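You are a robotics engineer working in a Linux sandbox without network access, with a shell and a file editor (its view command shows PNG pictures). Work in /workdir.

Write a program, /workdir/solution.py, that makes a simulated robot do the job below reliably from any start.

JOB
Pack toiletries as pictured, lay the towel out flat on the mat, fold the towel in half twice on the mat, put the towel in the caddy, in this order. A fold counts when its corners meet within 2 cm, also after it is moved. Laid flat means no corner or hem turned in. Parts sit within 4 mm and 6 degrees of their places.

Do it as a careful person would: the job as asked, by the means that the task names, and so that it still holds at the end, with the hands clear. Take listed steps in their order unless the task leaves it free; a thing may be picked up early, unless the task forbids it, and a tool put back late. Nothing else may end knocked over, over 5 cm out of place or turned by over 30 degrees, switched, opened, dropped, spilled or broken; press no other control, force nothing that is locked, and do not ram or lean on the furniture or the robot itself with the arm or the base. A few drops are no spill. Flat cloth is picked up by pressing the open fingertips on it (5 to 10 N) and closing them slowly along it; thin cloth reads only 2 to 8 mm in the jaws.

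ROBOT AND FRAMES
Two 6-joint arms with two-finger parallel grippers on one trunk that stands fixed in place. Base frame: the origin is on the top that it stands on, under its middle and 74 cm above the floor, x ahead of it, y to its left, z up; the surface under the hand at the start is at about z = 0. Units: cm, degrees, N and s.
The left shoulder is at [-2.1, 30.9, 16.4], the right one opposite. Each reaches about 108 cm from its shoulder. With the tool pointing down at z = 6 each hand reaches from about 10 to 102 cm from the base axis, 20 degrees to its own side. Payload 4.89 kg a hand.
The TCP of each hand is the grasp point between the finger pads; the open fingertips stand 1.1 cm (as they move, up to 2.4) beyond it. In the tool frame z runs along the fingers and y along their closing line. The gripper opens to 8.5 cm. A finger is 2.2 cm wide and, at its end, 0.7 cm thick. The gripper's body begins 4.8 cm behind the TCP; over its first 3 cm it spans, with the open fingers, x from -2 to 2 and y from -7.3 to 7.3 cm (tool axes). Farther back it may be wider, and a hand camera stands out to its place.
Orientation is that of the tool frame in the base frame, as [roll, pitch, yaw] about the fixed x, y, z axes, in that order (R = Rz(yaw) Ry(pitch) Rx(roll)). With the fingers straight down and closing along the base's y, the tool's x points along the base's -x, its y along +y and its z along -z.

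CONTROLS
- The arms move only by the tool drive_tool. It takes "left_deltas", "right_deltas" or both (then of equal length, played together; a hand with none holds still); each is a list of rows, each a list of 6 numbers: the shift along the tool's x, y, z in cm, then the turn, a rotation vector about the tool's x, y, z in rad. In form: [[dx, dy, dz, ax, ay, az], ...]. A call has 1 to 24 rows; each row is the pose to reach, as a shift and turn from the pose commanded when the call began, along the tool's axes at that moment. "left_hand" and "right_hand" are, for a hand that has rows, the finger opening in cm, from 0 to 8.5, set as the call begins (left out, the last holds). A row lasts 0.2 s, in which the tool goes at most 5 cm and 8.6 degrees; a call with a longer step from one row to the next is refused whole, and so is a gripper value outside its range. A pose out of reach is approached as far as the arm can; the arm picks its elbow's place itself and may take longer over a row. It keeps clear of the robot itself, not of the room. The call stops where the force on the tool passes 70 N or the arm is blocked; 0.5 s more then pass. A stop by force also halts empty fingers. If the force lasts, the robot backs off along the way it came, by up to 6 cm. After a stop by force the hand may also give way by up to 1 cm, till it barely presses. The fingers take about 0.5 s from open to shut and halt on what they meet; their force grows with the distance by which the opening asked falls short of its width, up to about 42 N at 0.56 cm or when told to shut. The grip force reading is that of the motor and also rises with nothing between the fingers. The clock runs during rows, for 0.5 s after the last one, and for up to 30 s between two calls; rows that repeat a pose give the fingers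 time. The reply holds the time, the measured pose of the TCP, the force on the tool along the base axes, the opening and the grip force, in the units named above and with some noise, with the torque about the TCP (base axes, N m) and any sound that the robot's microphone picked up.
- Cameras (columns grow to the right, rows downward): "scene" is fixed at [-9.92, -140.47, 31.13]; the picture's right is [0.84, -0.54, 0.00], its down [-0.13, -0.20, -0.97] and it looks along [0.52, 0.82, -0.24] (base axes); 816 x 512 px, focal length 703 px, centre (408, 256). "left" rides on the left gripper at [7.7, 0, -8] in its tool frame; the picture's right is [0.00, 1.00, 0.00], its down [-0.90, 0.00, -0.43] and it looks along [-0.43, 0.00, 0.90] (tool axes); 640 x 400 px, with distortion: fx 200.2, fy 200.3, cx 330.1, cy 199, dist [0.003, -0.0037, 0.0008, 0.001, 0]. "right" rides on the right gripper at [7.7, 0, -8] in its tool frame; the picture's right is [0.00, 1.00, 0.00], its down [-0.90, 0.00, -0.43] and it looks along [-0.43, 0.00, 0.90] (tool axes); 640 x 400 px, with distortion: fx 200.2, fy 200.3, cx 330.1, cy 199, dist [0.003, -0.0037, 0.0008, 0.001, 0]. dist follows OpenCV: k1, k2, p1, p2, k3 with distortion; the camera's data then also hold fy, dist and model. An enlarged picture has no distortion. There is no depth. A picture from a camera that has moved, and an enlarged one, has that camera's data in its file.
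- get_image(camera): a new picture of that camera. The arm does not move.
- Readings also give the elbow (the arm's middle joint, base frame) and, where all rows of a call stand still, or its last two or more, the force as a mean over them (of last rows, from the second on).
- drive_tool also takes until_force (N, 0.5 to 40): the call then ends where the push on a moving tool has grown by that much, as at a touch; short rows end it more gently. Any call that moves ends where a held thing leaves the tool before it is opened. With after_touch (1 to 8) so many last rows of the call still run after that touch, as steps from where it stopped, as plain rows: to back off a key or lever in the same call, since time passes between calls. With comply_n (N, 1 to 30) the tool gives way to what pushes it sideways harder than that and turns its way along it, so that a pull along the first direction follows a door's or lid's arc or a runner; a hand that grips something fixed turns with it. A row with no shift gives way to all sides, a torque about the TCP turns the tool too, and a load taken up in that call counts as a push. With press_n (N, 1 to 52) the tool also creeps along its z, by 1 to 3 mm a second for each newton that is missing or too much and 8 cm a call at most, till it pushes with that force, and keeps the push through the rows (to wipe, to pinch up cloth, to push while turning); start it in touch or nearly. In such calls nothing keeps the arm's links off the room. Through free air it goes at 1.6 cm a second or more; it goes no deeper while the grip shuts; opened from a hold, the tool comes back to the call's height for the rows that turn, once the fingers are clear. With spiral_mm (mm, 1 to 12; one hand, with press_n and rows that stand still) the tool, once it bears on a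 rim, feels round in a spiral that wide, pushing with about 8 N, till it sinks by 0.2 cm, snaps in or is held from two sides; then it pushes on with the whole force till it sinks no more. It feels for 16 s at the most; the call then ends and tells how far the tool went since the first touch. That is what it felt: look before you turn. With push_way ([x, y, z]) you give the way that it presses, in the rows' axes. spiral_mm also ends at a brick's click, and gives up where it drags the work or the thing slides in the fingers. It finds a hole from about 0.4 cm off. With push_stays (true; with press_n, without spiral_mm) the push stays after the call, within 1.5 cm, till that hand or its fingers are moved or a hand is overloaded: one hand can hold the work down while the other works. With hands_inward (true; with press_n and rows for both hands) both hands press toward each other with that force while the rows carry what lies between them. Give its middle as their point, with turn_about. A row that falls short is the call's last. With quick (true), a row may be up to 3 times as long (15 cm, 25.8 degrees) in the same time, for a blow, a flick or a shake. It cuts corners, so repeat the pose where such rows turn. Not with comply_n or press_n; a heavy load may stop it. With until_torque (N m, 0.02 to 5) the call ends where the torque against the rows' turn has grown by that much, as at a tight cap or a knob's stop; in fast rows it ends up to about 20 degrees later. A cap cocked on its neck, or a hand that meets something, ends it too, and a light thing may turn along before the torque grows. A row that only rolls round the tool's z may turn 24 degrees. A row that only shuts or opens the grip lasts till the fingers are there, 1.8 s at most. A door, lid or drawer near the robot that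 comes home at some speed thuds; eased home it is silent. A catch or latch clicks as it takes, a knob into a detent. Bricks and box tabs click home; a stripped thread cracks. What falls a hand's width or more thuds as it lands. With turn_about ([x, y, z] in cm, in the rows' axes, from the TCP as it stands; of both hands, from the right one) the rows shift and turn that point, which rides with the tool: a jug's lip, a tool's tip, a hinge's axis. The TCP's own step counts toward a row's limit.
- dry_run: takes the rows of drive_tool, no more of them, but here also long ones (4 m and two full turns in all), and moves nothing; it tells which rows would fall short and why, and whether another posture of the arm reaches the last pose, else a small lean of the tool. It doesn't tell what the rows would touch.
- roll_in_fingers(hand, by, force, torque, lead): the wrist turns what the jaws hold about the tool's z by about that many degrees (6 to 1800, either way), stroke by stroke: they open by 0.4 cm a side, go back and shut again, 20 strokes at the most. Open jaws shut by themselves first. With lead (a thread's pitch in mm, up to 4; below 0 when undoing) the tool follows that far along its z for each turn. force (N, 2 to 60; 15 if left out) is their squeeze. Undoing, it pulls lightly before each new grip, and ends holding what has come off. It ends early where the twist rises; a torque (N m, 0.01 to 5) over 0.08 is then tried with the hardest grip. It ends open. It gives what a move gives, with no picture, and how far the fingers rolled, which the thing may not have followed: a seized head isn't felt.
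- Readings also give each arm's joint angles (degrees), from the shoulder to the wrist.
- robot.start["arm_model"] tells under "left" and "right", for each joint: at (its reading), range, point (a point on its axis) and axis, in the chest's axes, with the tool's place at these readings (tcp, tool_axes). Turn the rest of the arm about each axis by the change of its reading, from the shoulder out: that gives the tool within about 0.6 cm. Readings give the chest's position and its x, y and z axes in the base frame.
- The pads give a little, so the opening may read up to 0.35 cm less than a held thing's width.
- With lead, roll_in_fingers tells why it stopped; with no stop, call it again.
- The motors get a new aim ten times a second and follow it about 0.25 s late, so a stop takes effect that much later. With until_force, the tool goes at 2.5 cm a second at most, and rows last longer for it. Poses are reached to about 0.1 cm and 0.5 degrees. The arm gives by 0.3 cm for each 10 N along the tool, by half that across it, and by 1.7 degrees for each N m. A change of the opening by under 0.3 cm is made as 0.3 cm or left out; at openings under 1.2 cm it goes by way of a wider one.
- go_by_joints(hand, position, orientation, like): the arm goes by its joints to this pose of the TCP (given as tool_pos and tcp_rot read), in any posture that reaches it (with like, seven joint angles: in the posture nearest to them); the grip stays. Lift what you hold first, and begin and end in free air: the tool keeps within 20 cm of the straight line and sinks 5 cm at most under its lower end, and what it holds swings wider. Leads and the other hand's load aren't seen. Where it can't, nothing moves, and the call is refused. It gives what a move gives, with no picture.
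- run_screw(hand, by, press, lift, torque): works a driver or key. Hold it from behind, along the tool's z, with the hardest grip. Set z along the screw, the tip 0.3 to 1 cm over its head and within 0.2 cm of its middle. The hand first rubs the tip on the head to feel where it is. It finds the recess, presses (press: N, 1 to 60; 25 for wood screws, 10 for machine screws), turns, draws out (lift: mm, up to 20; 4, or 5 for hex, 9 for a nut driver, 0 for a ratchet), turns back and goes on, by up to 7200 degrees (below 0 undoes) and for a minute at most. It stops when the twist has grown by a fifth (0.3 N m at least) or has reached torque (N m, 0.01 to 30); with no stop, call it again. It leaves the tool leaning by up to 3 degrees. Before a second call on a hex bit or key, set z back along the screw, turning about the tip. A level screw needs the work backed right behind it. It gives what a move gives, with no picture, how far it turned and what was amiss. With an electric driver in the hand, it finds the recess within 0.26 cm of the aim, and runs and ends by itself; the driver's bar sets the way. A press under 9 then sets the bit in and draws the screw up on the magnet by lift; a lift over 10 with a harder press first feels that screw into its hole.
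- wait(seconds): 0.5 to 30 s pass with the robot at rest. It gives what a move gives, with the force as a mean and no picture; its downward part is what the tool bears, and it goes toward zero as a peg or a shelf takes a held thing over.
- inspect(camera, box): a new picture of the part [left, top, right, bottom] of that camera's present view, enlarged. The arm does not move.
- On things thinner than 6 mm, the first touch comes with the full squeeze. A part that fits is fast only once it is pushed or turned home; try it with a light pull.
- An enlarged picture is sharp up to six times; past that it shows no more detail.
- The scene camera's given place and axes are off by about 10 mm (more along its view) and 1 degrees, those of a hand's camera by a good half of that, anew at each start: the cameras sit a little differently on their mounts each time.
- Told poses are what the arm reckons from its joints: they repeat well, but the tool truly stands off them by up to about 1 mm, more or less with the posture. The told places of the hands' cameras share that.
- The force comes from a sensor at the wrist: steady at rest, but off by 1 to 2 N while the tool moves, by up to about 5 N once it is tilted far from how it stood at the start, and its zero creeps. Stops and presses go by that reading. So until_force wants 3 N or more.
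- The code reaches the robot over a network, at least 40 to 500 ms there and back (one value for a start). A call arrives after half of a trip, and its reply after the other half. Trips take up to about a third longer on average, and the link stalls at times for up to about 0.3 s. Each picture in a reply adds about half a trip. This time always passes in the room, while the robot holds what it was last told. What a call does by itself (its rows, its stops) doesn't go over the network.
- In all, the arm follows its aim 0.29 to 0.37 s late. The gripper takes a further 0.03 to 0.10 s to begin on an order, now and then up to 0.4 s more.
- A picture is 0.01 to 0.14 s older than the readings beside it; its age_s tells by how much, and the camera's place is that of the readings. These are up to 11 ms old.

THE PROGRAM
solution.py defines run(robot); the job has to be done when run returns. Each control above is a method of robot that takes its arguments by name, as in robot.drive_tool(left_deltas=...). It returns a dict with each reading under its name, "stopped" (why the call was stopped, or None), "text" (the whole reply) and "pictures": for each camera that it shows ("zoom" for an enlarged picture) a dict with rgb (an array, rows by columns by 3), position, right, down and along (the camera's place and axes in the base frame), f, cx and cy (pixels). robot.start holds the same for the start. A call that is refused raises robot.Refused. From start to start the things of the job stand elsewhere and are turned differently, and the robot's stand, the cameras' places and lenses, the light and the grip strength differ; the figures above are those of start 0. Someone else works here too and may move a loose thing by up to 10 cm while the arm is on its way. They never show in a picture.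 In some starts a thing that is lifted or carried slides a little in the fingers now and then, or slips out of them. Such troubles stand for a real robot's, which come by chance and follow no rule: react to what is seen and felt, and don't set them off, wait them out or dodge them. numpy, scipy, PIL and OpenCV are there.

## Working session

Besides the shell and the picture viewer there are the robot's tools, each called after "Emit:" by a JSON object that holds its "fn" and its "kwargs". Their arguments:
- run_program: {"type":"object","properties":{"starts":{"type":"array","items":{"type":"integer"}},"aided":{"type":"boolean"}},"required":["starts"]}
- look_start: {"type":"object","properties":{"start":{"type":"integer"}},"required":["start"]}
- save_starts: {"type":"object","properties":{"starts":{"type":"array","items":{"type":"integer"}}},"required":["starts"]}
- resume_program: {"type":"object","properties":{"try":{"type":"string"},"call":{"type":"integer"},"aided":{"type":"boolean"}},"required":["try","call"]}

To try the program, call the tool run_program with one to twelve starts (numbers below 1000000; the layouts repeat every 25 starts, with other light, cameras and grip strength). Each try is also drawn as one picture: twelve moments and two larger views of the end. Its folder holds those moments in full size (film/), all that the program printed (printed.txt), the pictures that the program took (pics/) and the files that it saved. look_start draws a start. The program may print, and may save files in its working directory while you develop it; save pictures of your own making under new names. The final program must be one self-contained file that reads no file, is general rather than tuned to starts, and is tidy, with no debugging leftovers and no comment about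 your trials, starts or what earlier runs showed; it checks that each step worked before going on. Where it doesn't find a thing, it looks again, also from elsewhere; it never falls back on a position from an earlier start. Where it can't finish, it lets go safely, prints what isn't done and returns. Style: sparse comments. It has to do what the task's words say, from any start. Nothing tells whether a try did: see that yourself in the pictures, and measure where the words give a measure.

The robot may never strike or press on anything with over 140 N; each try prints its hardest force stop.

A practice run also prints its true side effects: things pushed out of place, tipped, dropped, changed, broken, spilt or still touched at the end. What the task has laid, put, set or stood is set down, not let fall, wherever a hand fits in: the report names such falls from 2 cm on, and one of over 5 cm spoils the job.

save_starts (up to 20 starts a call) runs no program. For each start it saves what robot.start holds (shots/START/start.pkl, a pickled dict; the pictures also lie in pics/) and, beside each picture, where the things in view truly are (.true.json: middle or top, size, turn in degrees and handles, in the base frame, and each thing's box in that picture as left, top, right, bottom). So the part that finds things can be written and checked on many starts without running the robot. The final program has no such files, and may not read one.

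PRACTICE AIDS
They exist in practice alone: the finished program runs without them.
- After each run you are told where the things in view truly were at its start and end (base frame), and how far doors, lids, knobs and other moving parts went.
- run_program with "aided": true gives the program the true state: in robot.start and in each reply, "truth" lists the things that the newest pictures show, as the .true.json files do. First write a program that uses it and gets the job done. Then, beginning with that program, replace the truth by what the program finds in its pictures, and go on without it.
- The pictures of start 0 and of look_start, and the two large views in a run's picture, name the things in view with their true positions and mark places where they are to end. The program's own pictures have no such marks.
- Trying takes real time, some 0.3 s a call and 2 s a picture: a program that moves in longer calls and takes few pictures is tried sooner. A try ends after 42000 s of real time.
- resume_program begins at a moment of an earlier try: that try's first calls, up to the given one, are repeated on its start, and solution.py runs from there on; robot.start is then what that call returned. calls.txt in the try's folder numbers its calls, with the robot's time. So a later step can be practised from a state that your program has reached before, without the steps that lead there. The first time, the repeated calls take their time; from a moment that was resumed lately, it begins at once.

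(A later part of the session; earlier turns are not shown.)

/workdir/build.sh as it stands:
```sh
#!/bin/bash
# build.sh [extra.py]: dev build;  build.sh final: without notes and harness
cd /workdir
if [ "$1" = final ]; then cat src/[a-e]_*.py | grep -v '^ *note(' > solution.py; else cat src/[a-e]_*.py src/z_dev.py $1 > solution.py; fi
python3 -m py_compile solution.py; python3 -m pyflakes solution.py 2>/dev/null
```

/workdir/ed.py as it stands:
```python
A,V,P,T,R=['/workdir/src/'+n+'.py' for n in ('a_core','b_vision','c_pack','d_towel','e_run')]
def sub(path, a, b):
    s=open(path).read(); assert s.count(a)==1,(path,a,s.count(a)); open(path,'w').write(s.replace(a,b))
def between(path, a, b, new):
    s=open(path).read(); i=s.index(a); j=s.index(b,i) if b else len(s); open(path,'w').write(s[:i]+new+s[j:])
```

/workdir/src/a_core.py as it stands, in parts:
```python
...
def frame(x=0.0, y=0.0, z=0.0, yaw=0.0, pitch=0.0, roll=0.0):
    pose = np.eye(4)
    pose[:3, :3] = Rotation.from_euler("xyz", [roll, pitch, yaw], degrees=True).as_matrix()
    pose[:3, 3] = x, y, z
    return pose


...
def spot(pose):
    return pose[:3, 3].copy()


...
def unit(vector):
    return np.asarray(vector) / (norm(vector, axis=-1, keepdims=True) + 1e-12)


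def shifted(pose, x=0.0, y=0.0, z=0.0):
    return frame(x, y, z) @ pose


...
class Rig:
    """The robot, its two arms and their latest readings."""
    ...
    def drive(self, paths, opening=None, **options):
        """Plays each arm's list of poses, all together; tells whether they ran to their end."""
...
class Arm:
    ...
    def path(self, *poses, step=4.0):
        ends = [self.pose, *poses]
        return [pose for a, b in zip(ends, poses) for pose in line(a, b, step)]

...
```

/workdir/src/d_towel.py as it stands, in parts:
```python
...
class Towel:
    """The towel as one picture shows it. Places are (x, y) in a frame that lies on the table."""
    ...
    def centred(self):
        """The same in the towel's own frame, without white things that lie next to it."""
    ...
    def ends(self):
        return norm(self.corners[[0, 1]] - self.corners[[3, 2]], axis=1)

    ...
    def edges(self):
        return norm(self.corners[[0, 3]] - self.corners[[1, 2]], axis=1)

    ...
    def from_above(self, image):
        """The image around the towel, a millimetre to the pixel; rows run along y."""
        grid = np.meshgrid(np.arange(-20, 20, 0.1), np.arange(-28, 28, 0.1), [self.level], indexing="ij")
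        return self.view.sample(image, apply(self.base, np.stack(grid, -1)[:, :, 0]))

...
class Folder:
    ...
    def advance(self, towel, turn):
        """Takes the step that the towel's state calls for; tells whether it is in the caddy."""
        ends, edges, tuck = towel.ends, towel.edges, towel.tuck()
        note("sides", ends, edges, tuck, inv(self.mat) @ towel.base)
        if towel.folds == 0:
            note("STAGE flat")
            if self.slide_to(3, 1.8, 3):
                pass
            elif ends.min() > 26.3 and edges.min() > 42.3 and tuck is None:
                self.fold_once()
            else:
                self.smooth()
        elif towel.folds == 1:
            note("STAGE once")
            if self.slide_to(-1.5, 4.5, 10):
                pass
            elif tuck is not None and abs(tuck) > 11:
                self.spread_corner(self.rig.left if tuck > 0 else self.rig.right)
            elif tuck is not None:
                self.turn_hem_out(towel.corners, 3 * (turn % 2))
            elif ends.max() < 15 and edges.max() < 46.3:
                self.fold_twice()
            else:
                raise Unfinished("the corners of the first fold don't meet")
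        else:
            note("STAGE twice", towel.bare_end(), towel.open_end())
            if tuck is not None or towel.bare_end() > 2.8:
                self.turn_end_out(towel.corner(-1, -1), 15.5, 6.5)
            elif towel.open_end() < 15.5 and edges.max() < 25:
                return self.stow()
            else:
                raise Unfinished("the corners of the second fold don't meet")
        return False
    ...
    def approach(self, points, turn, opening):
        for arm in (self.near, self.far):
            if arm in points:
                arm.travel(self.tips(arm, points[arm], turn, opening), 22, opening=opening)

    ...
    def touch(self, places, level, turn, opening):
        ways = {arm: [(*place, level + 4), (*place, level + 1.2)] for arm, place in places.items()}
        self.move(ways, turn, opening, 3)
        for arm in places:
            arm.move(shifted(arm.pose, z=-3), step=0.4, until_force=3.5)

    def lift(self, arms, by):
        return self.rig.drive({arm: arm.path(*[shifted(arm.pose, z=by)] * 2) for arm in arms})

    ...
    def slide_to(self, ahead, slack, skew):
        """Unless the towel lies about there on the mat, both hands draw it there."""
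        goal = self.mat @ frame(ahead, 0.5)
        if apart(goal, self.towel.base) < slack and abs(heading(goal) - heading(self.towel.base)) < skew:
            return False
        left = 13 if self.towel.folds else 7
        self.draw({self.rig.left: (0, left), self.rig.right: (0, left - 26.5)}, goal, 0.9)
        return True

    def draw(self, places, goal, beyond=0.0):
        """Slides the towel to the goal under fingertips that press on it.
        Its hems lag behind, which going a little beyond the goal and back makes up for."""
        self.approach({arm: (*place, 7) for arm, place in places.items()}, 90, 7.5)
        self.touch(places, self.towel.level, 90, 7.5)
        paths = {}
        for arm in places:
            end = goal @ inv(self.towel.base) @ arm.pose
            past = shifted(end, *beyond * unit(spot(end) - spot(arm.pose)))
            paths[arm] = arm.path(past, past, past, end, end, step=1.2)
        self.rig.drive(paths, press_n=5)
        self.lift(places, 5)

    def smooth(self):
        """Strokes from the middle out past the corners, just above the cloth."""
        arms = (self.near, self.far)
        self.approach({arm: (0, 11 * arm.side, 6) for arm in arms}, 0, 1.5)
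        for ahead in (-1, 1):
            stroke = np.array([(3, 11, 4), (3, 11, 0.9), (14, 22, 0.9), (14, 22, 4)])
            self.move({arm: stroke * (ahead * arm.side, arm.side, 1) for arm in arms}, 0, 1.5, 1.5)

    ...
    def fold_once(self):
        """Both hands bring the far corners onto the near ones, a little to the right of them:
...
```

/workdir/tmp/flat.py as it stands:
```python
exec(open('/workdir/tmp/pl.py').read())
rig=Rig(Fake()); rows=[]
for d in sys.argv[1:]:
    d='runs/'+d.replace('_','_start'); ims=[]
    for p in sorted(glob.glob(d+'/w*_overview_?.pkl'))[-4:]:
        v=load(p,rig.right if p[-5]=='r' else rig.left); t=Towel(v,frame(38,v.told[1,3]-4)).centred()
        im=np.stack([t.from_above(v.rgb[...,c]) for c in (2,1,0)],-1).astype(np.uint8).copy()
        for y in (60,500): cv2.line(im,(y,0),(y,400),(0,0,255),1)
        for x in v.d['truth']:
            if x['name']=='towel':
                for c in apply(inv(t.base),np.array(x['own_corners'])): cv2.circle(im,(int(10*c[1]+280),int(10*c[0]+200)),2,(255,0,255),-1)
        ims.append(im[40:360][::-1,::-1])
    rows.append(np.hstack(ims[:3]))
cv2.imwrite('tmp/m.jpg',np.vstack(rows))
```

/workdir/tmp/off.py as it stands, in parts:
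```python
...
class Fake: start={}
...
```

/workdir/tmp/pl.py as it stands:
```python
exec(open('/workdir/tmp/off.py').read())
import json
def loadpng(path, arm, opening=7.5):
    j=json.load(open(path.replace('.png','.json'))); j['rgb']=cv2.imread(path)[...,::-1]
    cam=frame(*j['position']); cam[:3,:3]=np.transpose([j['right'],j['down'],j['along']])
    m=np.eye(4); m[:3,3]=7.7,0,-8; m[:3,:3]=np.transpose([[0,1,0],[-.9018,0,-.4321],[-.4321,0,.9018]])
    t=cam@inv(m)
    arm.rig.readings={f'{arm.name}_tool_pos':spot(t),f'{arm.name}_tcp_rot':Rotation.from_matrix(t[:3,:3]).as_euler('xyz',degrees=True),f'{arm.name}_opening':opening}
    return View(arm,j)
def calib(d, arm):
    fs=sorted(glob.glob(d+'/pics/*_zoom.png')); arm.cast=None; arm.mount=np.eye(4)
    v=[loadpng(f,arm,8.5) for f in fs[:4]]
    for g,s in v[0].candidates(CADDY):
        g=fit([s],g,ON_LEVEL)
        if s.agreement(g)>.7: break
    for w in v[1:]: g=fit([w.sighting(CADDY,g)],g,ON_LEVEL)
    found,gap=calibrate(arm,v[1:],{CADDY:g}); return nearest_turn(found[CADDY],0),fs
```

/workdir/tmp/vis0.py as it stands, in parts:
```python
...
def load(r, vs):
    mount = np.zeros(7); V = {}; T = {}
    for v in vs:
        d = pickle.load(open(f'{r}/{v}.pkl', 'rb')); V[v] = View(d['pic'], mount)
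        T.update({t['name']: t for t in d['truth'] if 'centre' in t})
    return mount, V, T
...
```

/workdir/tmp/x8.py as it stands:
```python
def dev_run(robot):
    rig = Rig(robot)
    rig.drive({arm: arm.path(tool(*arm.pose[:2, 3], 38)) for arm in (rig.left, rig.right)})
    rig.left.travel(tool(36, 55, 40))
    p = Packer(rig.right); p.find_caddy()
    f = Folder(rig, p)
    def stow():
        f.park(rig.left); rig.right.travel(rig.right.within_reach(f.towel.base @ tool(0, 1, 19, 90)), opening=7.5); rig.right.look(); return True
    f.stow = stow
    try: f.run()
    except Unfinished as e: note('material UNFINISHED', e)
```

```bash
cd /workdir; python3 s2.py 145; python3 tmp/cg.py 145; python3 tmp/flat.py 145_766 145_729 145_712
```

```text
309: f f f f f p0.44 p0.4 @81 once (-0.3 -1.1)(0.1 -0.5) p0.92 @102 twice (0.2 0.0)(0.1 -0.5)(0.6 -0.9) =1.1 t3.3
705: f f p0.4 p0.44 @58 once (5.6 -2.3)(-0.2 -0.9) @69 once (-0.5 -1.6)(-0.2 -0.9) p0.96 @88 twice (0.0 0.2)(-0.2 -0.9)(0.3 -1.4) =1.6 t3.1
710: f f p0.41 p0.44 @59 once (-0.5 -1.1)(-0.2 -0.7) p0.81 @80 twice (-0.4 0.1)(-0.2 -0.6)(-0.3 -0.9) =1.0 t3.0
712: f f p0.57 p0.61 @55 once (-0.5 -1.6)(0.1 -0.7) p1.11 @74 twice (0.4 0.2)(0.0 -0.7)(0.7 -1.2) =1.4 t3.2
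729: f f p0.44 p0.44 @55 once (-0.4 -1.2)(0.0 -0.8) p0.88 @74 twice (0.1 0.0)(-0.1 -0.8)(0.6 -1.6) =1.7 t3.3
766: f f p0.47 p0.44 @53 once (-0.6 -1.4)(0.1 -0.9) p1.25 @72 twice (0.3 0.0)(0.0 -0.9)(0.4 -1.2) =1.3 t3.2
145_309 c0 ( 0.2 -0.0) c2 ( 0.1 -0.5) c3 ( 0.6 -0.9) up (13.8  0.2) lo (13.7 -1.0) 1.2 |
145_705 c0 ( 0.0  0.2) c2 (-0.3 -0.9) c3 ( 0.2 -1.4) up (13.5  0.2) lo (13.4 -1.5) 1.7 |
145_710 c0 (-0.4  0.1) c2 (-0.2 -0.6) c3 (-0.3 -0.9) up (13.2 -0.1) lo (13.5 -1.5) 1.4 |
145_712 c0 ( 0.4  0.2) c2 (-0.0 -0.7) c3 ( 0.7 -1.2) up (14.0  0.5) lo (13.5 -1.2) 1.8 |
145_729 c0 ( 0.1 -0.0) c2 (-0.2 -0.8) c3 ( 0.5 -1.6) up (13.8 -0.4) lo (13.4 -1.9) 1.6 |
145_766 c0 ( 0.3 -0.0) c2 (-0.0 -0.9) c3 ( 0.3 -1.2) up (13.9  0.0) lo (13.5 -1.8) 1.8 |
```

View /workdir/tmp/m.jpg

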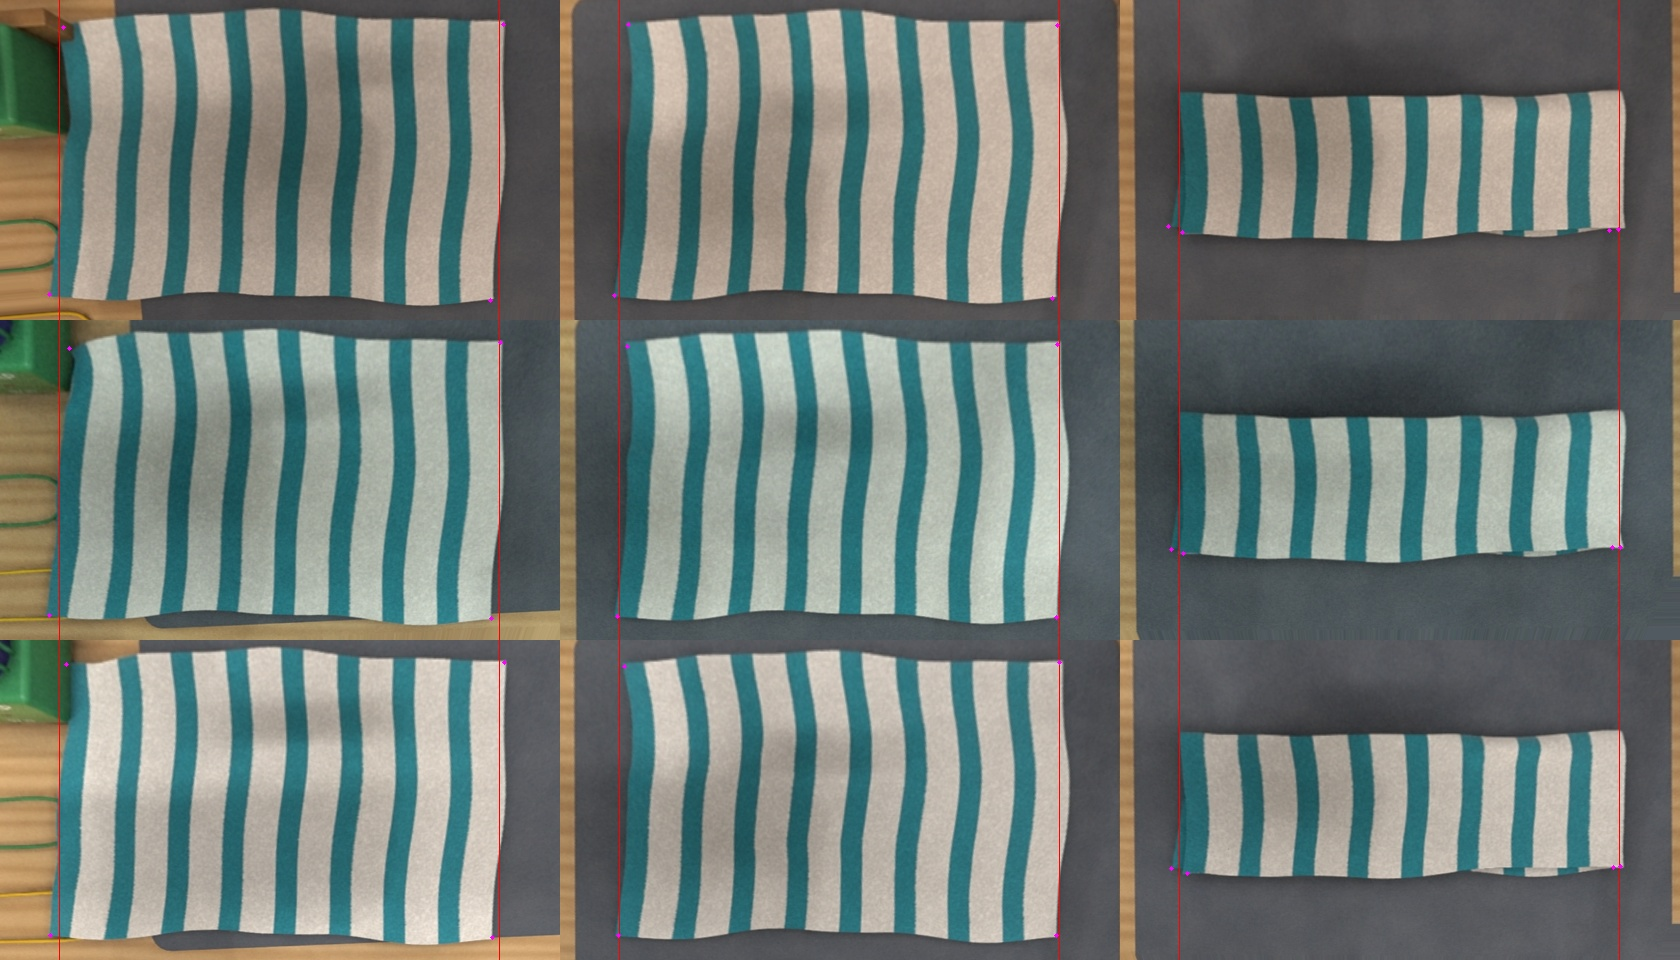

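```bash
cd /workdir && grep -E "sides|^[0-9]+ draw|= towel" runs/145_start309/log.txt | head -24 | sed 's/, /,/g; s/  */ /g' | cut -c1-130; sed -i 's/(0, left - 26.5)}, goal, 0.9)/(0, left - 26.5)}, goal, 2.4)/' src/d_towel.py; ./build.sh tmp/x8.py
```

```text
 = towel [[27.9,1.2,0.3],[28.6,-43.0,0.4],[56.2,-43.2,0.4],[54.9,0.8,0.8]] 1.0 1.0
 # sides [27.27 27.5 ] [44.09 43.6 ] None [ 3.47 11.73 0. 0.95]
29 draw l t=75.0 p=[41.5,-25.59,1.96] r=[179.9,0.2,90.0] F=[-0.7,-1.8,5.2] o=7.56 g=1.4 {'press_n': 5} 
29 draw r t=75.0 p=[41.49,-51.91,1.91] r=[-179.9,0.2,-90.5] F=[0.5,-0.2,4.4] o=7.56 g=1.4 {'press_n': 5} 
 = towel [[26.7,-10.7,0.5],[28.4,-52.7,0.4],[54.4,-50.3,0.4],[53.6,-8.1,0.4]] 1.6 0.94
 = towel [[26.6,-10.6,0.5],[28.4,-52.8,0.4],[54.9,-51.2,0.4],[53.7,-8.3,0.4]] 1.4 0.95
 # sides [27.09 26.46] [42.26 42.84] None [2.41 2.11 0. 1.87]
 = towel [[26.6,-10.6,0.5],[28.4,-52.8,0.4],[55.5,-51.7,0.4],[53.7,-8.3,0.4]] 1.4 0.97
 # sides [27.17 27.08] [42.22 43.37] None [2.5 2.05 0. 2.31]
 # sides [27.13 27.19] [42.18 43.4 ] None [2.59 2.08 0. 2.34]
 = towel [[26.6,-10.5,0.5],[28.4,-52.8,0.4],[55.5,-51.7,0.4],[53.8,-8.1,0.4]] 1.4 0.98
 # sides [27.3 27.1] [42.32 43.4 ] None [2.58 2.09 0. 2.31]
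 = towel [[28.7,-8.6,0.5],[30.4,-52.8,0.4],[53.4,-51.8,0.3],[52.7,-8.3,0.4]] 2.1 0.94
 = towel [[28.7,-8.6,0.5],[30.4,-52.8,0.4],[53.8,-51.6,0.4],[52.7,-8.3,0.4]] 2.3 0.95
 = towel [[28.7,-8.6,0.5],[30.4,-52.8,0.4],[38.2,-52.2,1.6],[35.8,-10.6,1.7]] 4.5 0.53
 = towel [[28.6,-8.5,0.5],[30.4,-52.6,0.4],[38.2,-52.1,1.6],[35.9,-8.9,1.6]] 4.5 0.52
 = towel [[28.6,-8.5,0.5],[30.4,-52.6,0.4],[39.7,-52.3,1.7],[36.4,-9.3,1.6]] 2.7 0.52
 = towel [[28.6,-8.5,0.5],[29.2,-52.1,0.5],[29.3,-52.6,1.2],[28.3,-9.6,1.1]] 1.8 0.53
 # sides [13.45 13.7 ] [43.82 43.83] None [-2.78 2.02 0. 0.98]
 = towel [[29.9,-7.8,0.4],[29.5,-50.1,0.5],[29.6,-50.5,1.2],[30.1,-8.7,1.5]] 3.4 0.5
 = towel [[30.0,-7.8,0.4],[29.5,-49.9,0.5],[29.6,-50.4,1.2],[29.9,-8.7,1.2]] 3.5 0.49
 = towel [[29.9,-37.0,2.8],[29.5,-49.9,0.5],[29.6,-50.4,1.2],[29.5,-36.9,4.2]] 7.2 0.27
 = towel [[30.3,-36.6,2.8],[29.5,-49.9,0.5],[29.6,-50.4,1.2],[29.9,-36.4,4.3]] 7.2 0.27
 = towel [[30.5,-36.1,2.8],[29.5,-49.9,0.5],[29.6,-50.4,1.2],[30.0,-36.0,4.2]] 7.3 0.27
```

Emit:
{"fn": "run_program", "kwargs": {"starts": [712,766,729], "aided": true}}

```text
start 712: the program ran to its end; ended at 176 s after 78 calls; force stops 0; side effects: none; picture: runs/146_start712/film.png
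truly, at the start (base frame, cm): caddy middle [36.4, -41.8, 1.6], turned -88.0 degrees; soap dish middle [30.2, -18.6, 1.3], turned -90.0 degrees; pink soap middle [38.7, -18.6, 1.6], turned -85.0 degrees; travel shampoo middle [44.7, -26.7, 5.1], turned 0.0 degrees; soap dish lid middle [47.0, -18.6, 1.5], turned -90.0 degrees; shampoo cap middle [33.7, -26.7, 1.3], turned 90.0 degrees; towel middle [33.6, 30.9, 0.4], its own corners [[20.7, 54.5, 0.3], [18.6, 10.4, 0.4], [46.0, 8.0, 0.4], [47.7, 51.7, 0.2]], 100% lying open; mat top [38.5, 17.0, 0.2], turned -90.0 degrees; caddy top [31.7, -42.0, 0.4], turned -88.0 degrees; caddy leaflet middle [64.6, -32.0, 13.3], turned -90.0 degrees; white toiletry tray middle [38.7, -21.1, 0.6], turned -90.0 degrees
truly, at the end (base frame, cm): caddy middle [36.4, -41.8, 1.6], turned -88.0 degrees; soap dish middle [30.2, -18.6, 1.3], turned -90.0 degrees; pink soap middle [38.7, -18.6, 1.6], turned -85.0 degrees; travel shampoo middle [44.7, -26.7, 5.1], turned 0.0 degrees; soap dish lid middle [47.0, -18.6, 1.5], turned -90.0 degrees; shampoo cap middle [33.7, -26.7, 1.3], turned 90.0 degrees; towel middle [36.0, 8.6, 1.3], its own corners [[29.7, -1.3, 2.3], [29.8, -1.4, 0.4], [29.8, -2.2, 1.1], [30.2, -2.7, 1.7]], 27% lying open; mat top [38.5, 17.0, 0.2], turned -90.0 degrees; emergency lantern middle [47.3, 66.4, 7.5], turned -90.0 degrees; mosquito trap middle [46.2, 55.3, 6.8], turned -93.0 degrees; green lead middle [32.0, 63.8, 0.2]; yellow lead middle [22.5, 60.3, 0.2]; white toiletry tray middle [38.7, -21.1, 0.6], turned -90.0 degrees; charging chart middle [63.9, 89.0, 18.7], turned -90.0 degrees

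start 766: the program ran to its end; ended at 176 s after 78 calls; force stops 0; side effects: none; picture: runs/146_start766/film.png
truly, at the start (base frame, cm): caddy middle [36.0, -41.6, 1.6], turned -90.0 degrees; soap dish middle [31.5, -18.5, 1.3], turned -90.0 degrees; pink soap middle [40.0, -18.5, 1.6], turned -85.0 degrees; travel shampoo middle [46.0, -26.6, 5.1], turned 0.0 degrees; soap dish lid middle [48.3, -18.5, 1.5], turned -90.0 degrees; shampoo cap middle [35.0, -26.6, 1.3], turned 90.0 degrees; towel middle [38.4, 29.2, 0.4], its own corners [[26.7, 53.2, 0.3], [22.6, 9.3, 0.4], [50.0, 5.8, 0.4], [53.2, 49.7, 0.9]], 100% lying open; mat top [38.5, 17.0, 0.2], turned -90.0 degrees; caddy top [31.3, -41.6, 0.4], turned -90.0 degrees; caddy leaflet middle [64.6, -32.0, 13.3], turned -90.0 degrees; white toiletry tray middle [40.0, -21.0, 0.6], turned -90.0 degrees
truly, at the end (base frame, cm): caddy middle [36.0, -41.6, 1.6], turned -90.0 degrees; soap dish middle [31.5, -18.5, 1.3], turned -90.0 degrees; pink soap middle [40.0, -18.5, 1.6], turned -85.0 degrees; travel shampoo middle [46.0, -26.6, 5.1], turned 0.0 degrees; soap dish lid middle [48.3, -18.5, 1.5], turned -90.0 degrees; shampoo cap middle [35.0, -26.6, 1.3], turned 90.0 degrees; towel middle [36.1, 8.8, 1.4], its own corners [[30.2, -1.3, 2.4], [29.9, -1.2, 0.4], [29.9, -2.0, 1.0], [30.2, -2.3, 1.5]], 27% lying open; mat top [38.5, 17.0, 0.2], turned -90.0 degrees; caddy top [31.3, -41.6, 0.4], turned -90.0 degrees; emergency lantern middle [47.3, 66.4, 7.5], turned -90.0 degrees; mosquito trap middle [47.0, 54.5, 6.8], turned -90.0 degrees; wifi router middle [48.1, 77.8, 7.3], turned -90.0 degrees; green lead middle [32.0, 63.8, 0.2]; green small plug middle [34.2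, 78.5, 0.5], turned 0.0 degrees; yellow lead middle [22.5, 60.3, 0.2]; white toiletry tray middle [40.0, -21.0, 0.6], turned -90.0 degrees

start 729: the program ran to its end; ended at 180 s after 80 calls; force stops 0; side effects: none; picture: runs/146_start729/film.png
truly, at the start (base frame, cm): caddy middle [35.3, -51.2, 1.6], turned -92.0 degrees; soap dish middle [31.5, -28.5, 1.3], turned -90.0 degrees; pink soap middle [40.0, -28.5, 1.6], turned -85.0 degrees; travel shampoo middle [46.0, -36.6, 5.1], turned 0.0 degrees; soap dish lid middle [48.3, -28.5, 1.5], turned -90.0 degrees; shampoo cap middle [35.0, -36.6, 1.3], turned 90.0 degrees; towel middle [33.2, 20.2, 0.4], its own corners [[20.4, 43.8, 0.5], [18.2, -0.3, 0.4], [45.7, -2.5, 0.4], [47.0, 40.6, 0.1]], 100% lying open; mat top [38.5, 7.0, 0.2], turned -90.0 degrees; caddy top [30.6, -51.0, 0.4], turned -92.0 degrees; caddy leaflet middle [64.6, -42.0, 13.3], turned -90.0 degrees; white toiletry tray middle [40.0, -31.0, 0.6], turned -90.0 degrees
truly, at the end (base frame, cm): caddy middle [35.3, -51.2, 1.6], turned -92.0 degrees; soap dish middle [31.5, -28.5, 1.3], turned -90.0 degrees; pink soap middle [40.0, -28.5, 1.6], turned -85.0 degrees; travel shampoo middle [46.0, -36.6, 5.1], turned 0.0 degrees; soap dish lid middle [48.3, -28.5, 1.5], turned -90.0 degrees; shampoo cap middle [35.0, -36.6, 1.3], turned 90.0 degrees; towel middle [35.9, -1.1, 1.3], its own corners [[29.5, -11.2, 2.2], [29.6, -10.9, 0.4], [29.5, -11.6, 1.0], [29.4, -12.0, 1.6]], 28% lying open; mat top [38.5, 7.0, 0.2], turned -90.0 degrees; emergency lantern middle [47.3, 56.4, 7.5], turned -90.0 degrees; wifi router middle [48.1, 67.8, 7.3], turned -90.0 degrees; mosquito trap middle [46.8, 44.5,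 6.8], turned -91.0 degrees; green lead middle [32.0, 53.8, 0.2]; yellow lead middle [22.5, 50.3, 0.2]; white toiletry tray middle [40.0, -31.0, 0.6], turned -90.0 degrees; charging chart middle [63.8, 79.0, 18.7], turned -90.0 degrees
```

```bash
cd /workdir; python3 s2.py 146; python3 tmp/cg.py 146; python3 tmp/flat.py 146_766 146_729 146_712
```

```text
712: f f p0.57 p0.61 @55 once (-0.6 -1.4)(0.0 -0.7) p1.15 @74 twice (-0.1 0.1)(0.0 -0.8)(0.4 -1.3) =1.5 t3.3
729: f f p0.4 p0.4 @55 once (-0.7 -1.1)(-0.2 -0.6) p0.8 @76 twice (-0.1 -0.3)(-0.1 -0.7)(-0.2 -1.1) =1.1 t3.2
766: f f p0.44 p0.6 @53 once (-0.6 -1.2)(0.0 -0.8) p1.04 @74 twice (0.3 -0.1)(0.0 -0.8)(0.3 -1.1) =1.1 t3.5
146_712 c0 (-0.1  0.1) c2 (-0.0 -0.8) c3 ( 0.4 -1.3) up (13.7  0.2) lo (13.5 -1.2) 1.4 |
146_729 c0 (-0.1 -0.3) c2 (-0.1 -0.7) c3 (-0.2 -1.1) up (13.4 -0.3) lo (13.5 -1.5) 1.2 |
146_766 c0 ( 0.3 -0.1) c2 (-0.0 -0.8) c3 ( 0.3 -1.1) up (13.7 -0.4) lo (13.6 -1.6) 1.3 |
```

View /workdir/tmp/m.jpg

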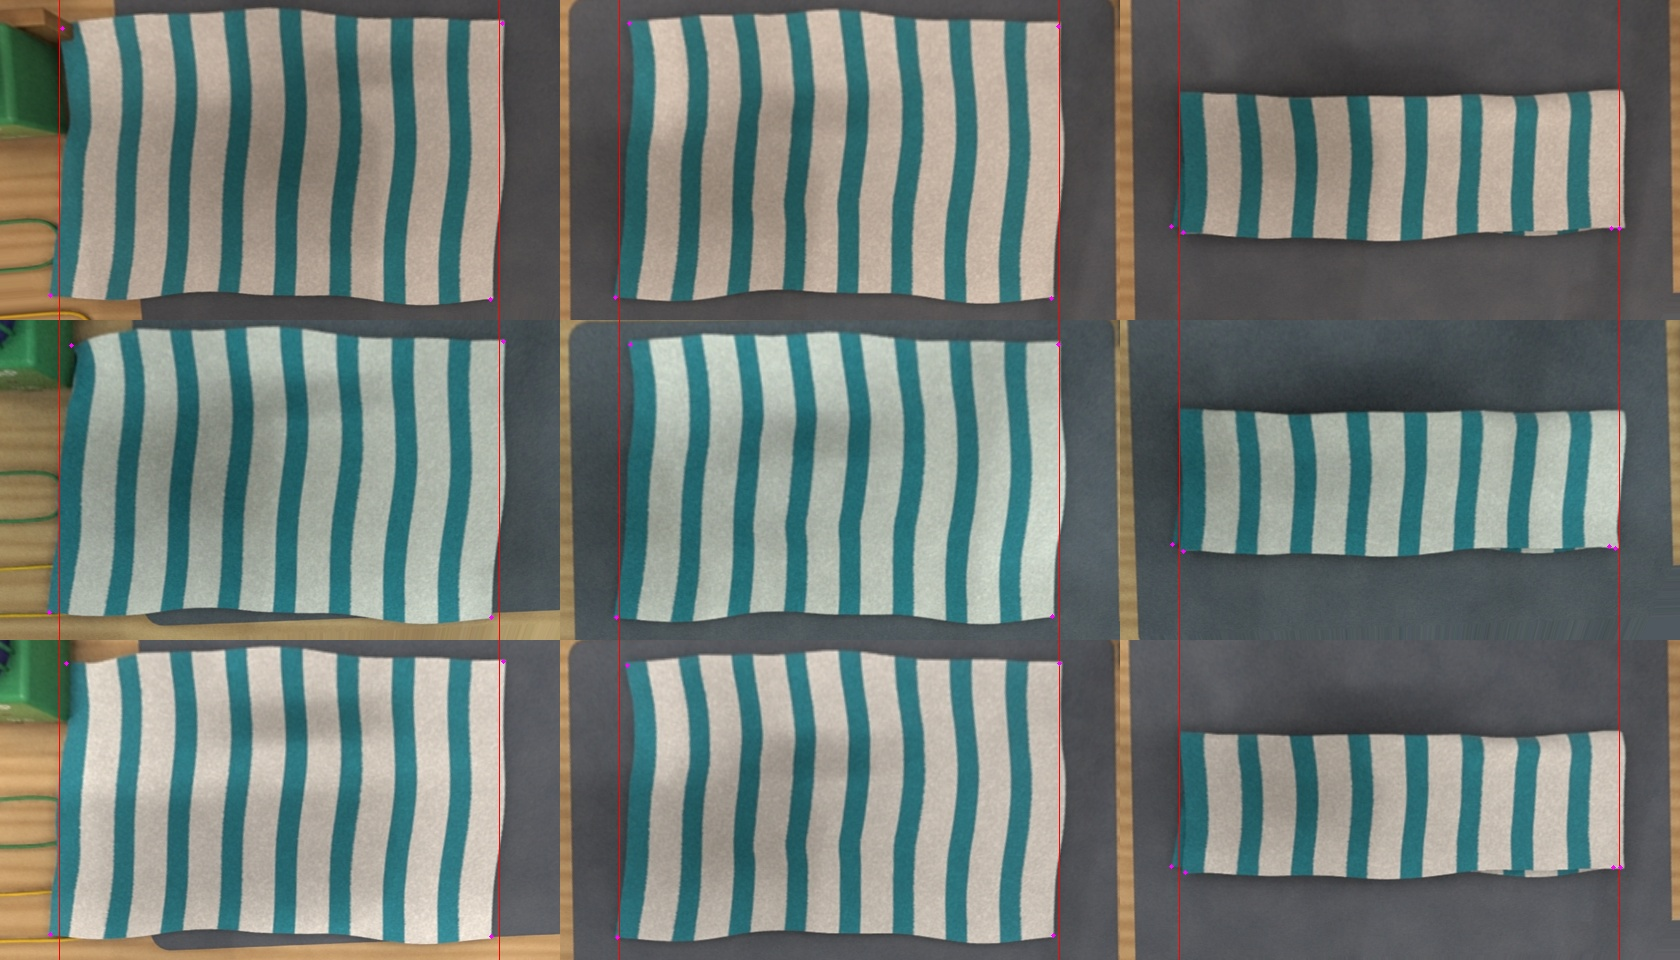

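```bash
cd /workdir && cat > tmp/q.py <<'E'
exec(open('/workdir/tmp/pl.py').read())
rig=Rig(Fake()); ims=[]
for d,ks in (('145_start309',(0,1,4)),('141_start309',(1,2)),('107_start309',(1,))):
    fs=sorted(glob.glob('runs/'+d+'/w*_overview_?.pkl'))
    for k in ks:
        v=load(fs[k],rig.right); t=Towel(v,frame(38,v.told[1,3]-4)).centred()
        ims.append(np.stack([t.from_above(v.rgb[...,c]) for c in (2,1,0)],-1).astype(np.uint8)[20:380][::-1,::-1])
cv2.imwrite('tmp/m.jpg',np.vstack([np.hstack(ims[:3]),np.hstack(ims[3:])]))
E
python3 tmp/q.py; for d in runs/1[0-4]*; do [ -f $d/log.txt ] && n=$(grep -c "STAGE flat" $d/log.txt) && [ $n -gt 2 ] && echo $d $(grep -B1 "STAGE flat" $d/log.txt | grep sides | tail -n +2 | sed 's/  */ /g; s/# sides//' | cut -d[ -f1-3); done
```

```text
runs/100_start59 [26.96 26.46] [43.18 41.96] [26.93 26.8 ] [43.24 42.48]
runs/103_start59 [26.95 26.39] [43.02 42.24] [27.54 27.49] [44.09 43.72] [27.65 27.48] [43.47 43.59]
runs/106_start311 [26.84 26.5 ] [43.09 43.24] [27.23 26.68] [42.7 43.21]
runs/107_start309 [26.81 25.99] [42.99 42.89] [26.71 26.21] [42.72 43.25] [27.12 26.75] [42.73 43.17]
runs/107_start324 [26.23 27.47] [43.67 43.34] [26.57 27.41] [43.69 43.82]
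runs/141_start309 [26.96 26.62] [42.82 42.52] None [27.05 26.75] [42.47 42.61] None
runs/141_start324 [26.26 27.46] [43.74 43.37] None [26.74 27.57] [43.83 43.94] None
runs/145_start309 [27.09 26.46] [42.26 42.84] None [27.17 27.08] [42.22 43.37] None [27.13 27.19] [42.18 43.4 ] None [27.3 27.1] [42.32 43.4 ] None
```

View /workdir/tmp/m.jpg

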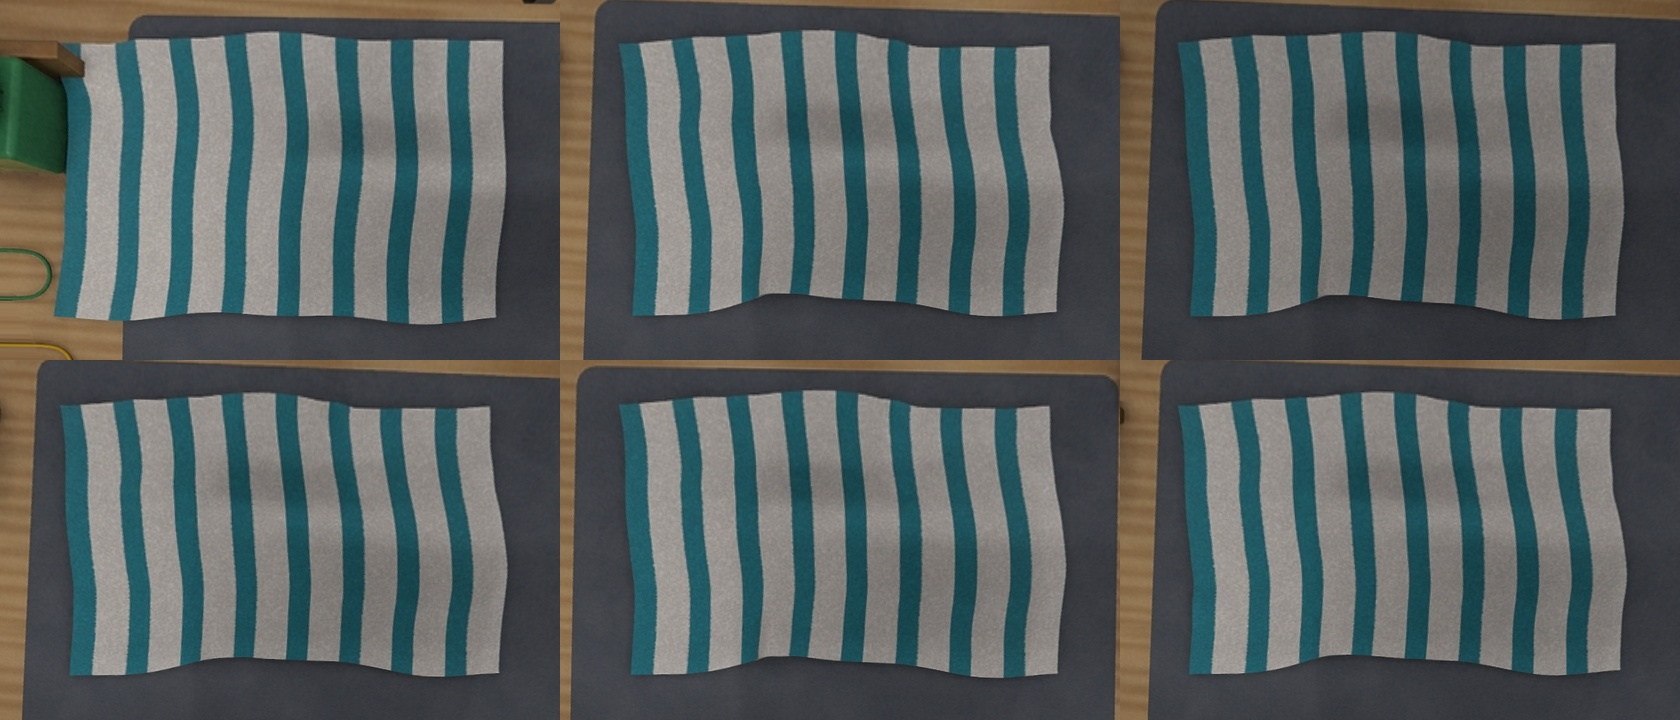

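```bash
cd /workdir && cat > tmp/e.py <<'E'
from ed import *
between(T,"        left = 13 if self.towel.folds else 7\n","    def smooth(self):",'''        left = 13 if self.towel.folds else 7
        self.draw({self.rig.left: (0, left), self.rig.right: (0, left - 26.5)}, goal, beyond=0 if self.towel.folds else 2.4)
        return True

    def draw(self, places, goal, beyond=0.0, outward=0.0):
        """Slides the towel to the goal under fingertips that press on it.
        Its hems lag behind, which going beyond the goal and back makes up for."""
        self.approach({arm: (*place, 7) for arm, place in places.items()}, 90, 7.5)
        self.touch(places, self.towel.level, 90, 7.5)
        paths = {}
        for arm in places:
            end = goal @ frame(0, outward * arm.side) @ inv(self.towel.base) @ arm.pose
            past = shifted(end, *beyond * unit(spot(end) - spot(arm.pose)))
            paths[arm] = arm.path(past, past, past, end, end, step=1.2)
        self.rig.drive(paths, press_n=5)
        self.lift(places, 5)

    def stretch(self):
        """Both hands draw each long hem taut."""
        for ahead in (-1, 1):
            places = {arm: (8.5 * ahead, 17 * arm.side) for arm in (self.near, self.far)}
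            self.draw(places, self.towel.base @ frame(0.8 * ahead), outward=1.2)

''')
sub(T,'''            elif ends.min() > 26.3 and edges.min() > 42.3 and tuck is None:
                self.fold_once()
            else:
                self.smooth()
''','''            elif tuck is not None:
                self.smooth()
            elif ends.min() < 26.8 - 0.2 * turn or edges.min() < 42.9 - 0.3 * turn:
                self.stretch()
            else:
                self.fold_once()
''')
E
PYTHONPATH=. python3 tmp/e.py; ./build.sh tmp/x8.py; for d in runs/1[0-4]*; do [ -f $d/log.txt ] && grep -B1 "STAGE flat" $d/log.txt | grep sides | sed -n 2p | tr -d '[]' | awk -v d=$d '{a=$3<$4?$3:$4; b=$5<$6?$5:$6; if (a<26.8||b<43) print d,a,b}'; done
```

```text
runs/100_start59 26.46 41.96
runs/101_start33 26.52 43.45
runs/101_start38 26.71 43.
runs/101_start41 26.87 42.86
runs/101_start63 26.74 43.
runs/101_start67 26.79 42.96
runs/101_start69 26.57 43.53
runs/102_start38 26.65 43.11
runs/103_start33 26.37 43.59
runs/103_start41 26.92 42.95
runs/103_start44 26.74 43.77
runs/103_start59 26.39 42.24
runs/103_start67 26.75 43.37
runs/105_start38 26.66 43.06
runs/105_start41 26.89 42.85
runs/105_start44 26.77 43.69
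runs/105_start63 26.52 43.15
runs/106_start309 26.6 42.33
runs/106_start311 26.5 43.09
runs/107_start309 25.99 42.89
runs/107_start313 26.54 43.09
runs/107_start322 26.75 43.9
runs/107_start324 26.23 43.34
runs/113_start322 26.59 43.98
runs/119_start319 26.76 43.44
runs/119_start322 26.69 43.79
runs/121_start308 26.51 43.4
runs/121_start313 26.46 43.
runs/121_start315 26.79 43.53
runs/121_start319 26.6 43.49
runs/121_start324 26.34 43.41
runs/141_start309 26.62 42.52
runs/141_start311 26.7 42.78
runs/141_start322 26.68 43.86
runs/141_start323 26.75 43.5
runs/141_start324 26.26 43.37
runs/141_start405 26.72 43.93
runs/144_start708 26.56 43.45
runs/145_start309 26.46 42.26
runs/146_start729 27.45 42.91
runs/146_start766 27.41 42.93
```

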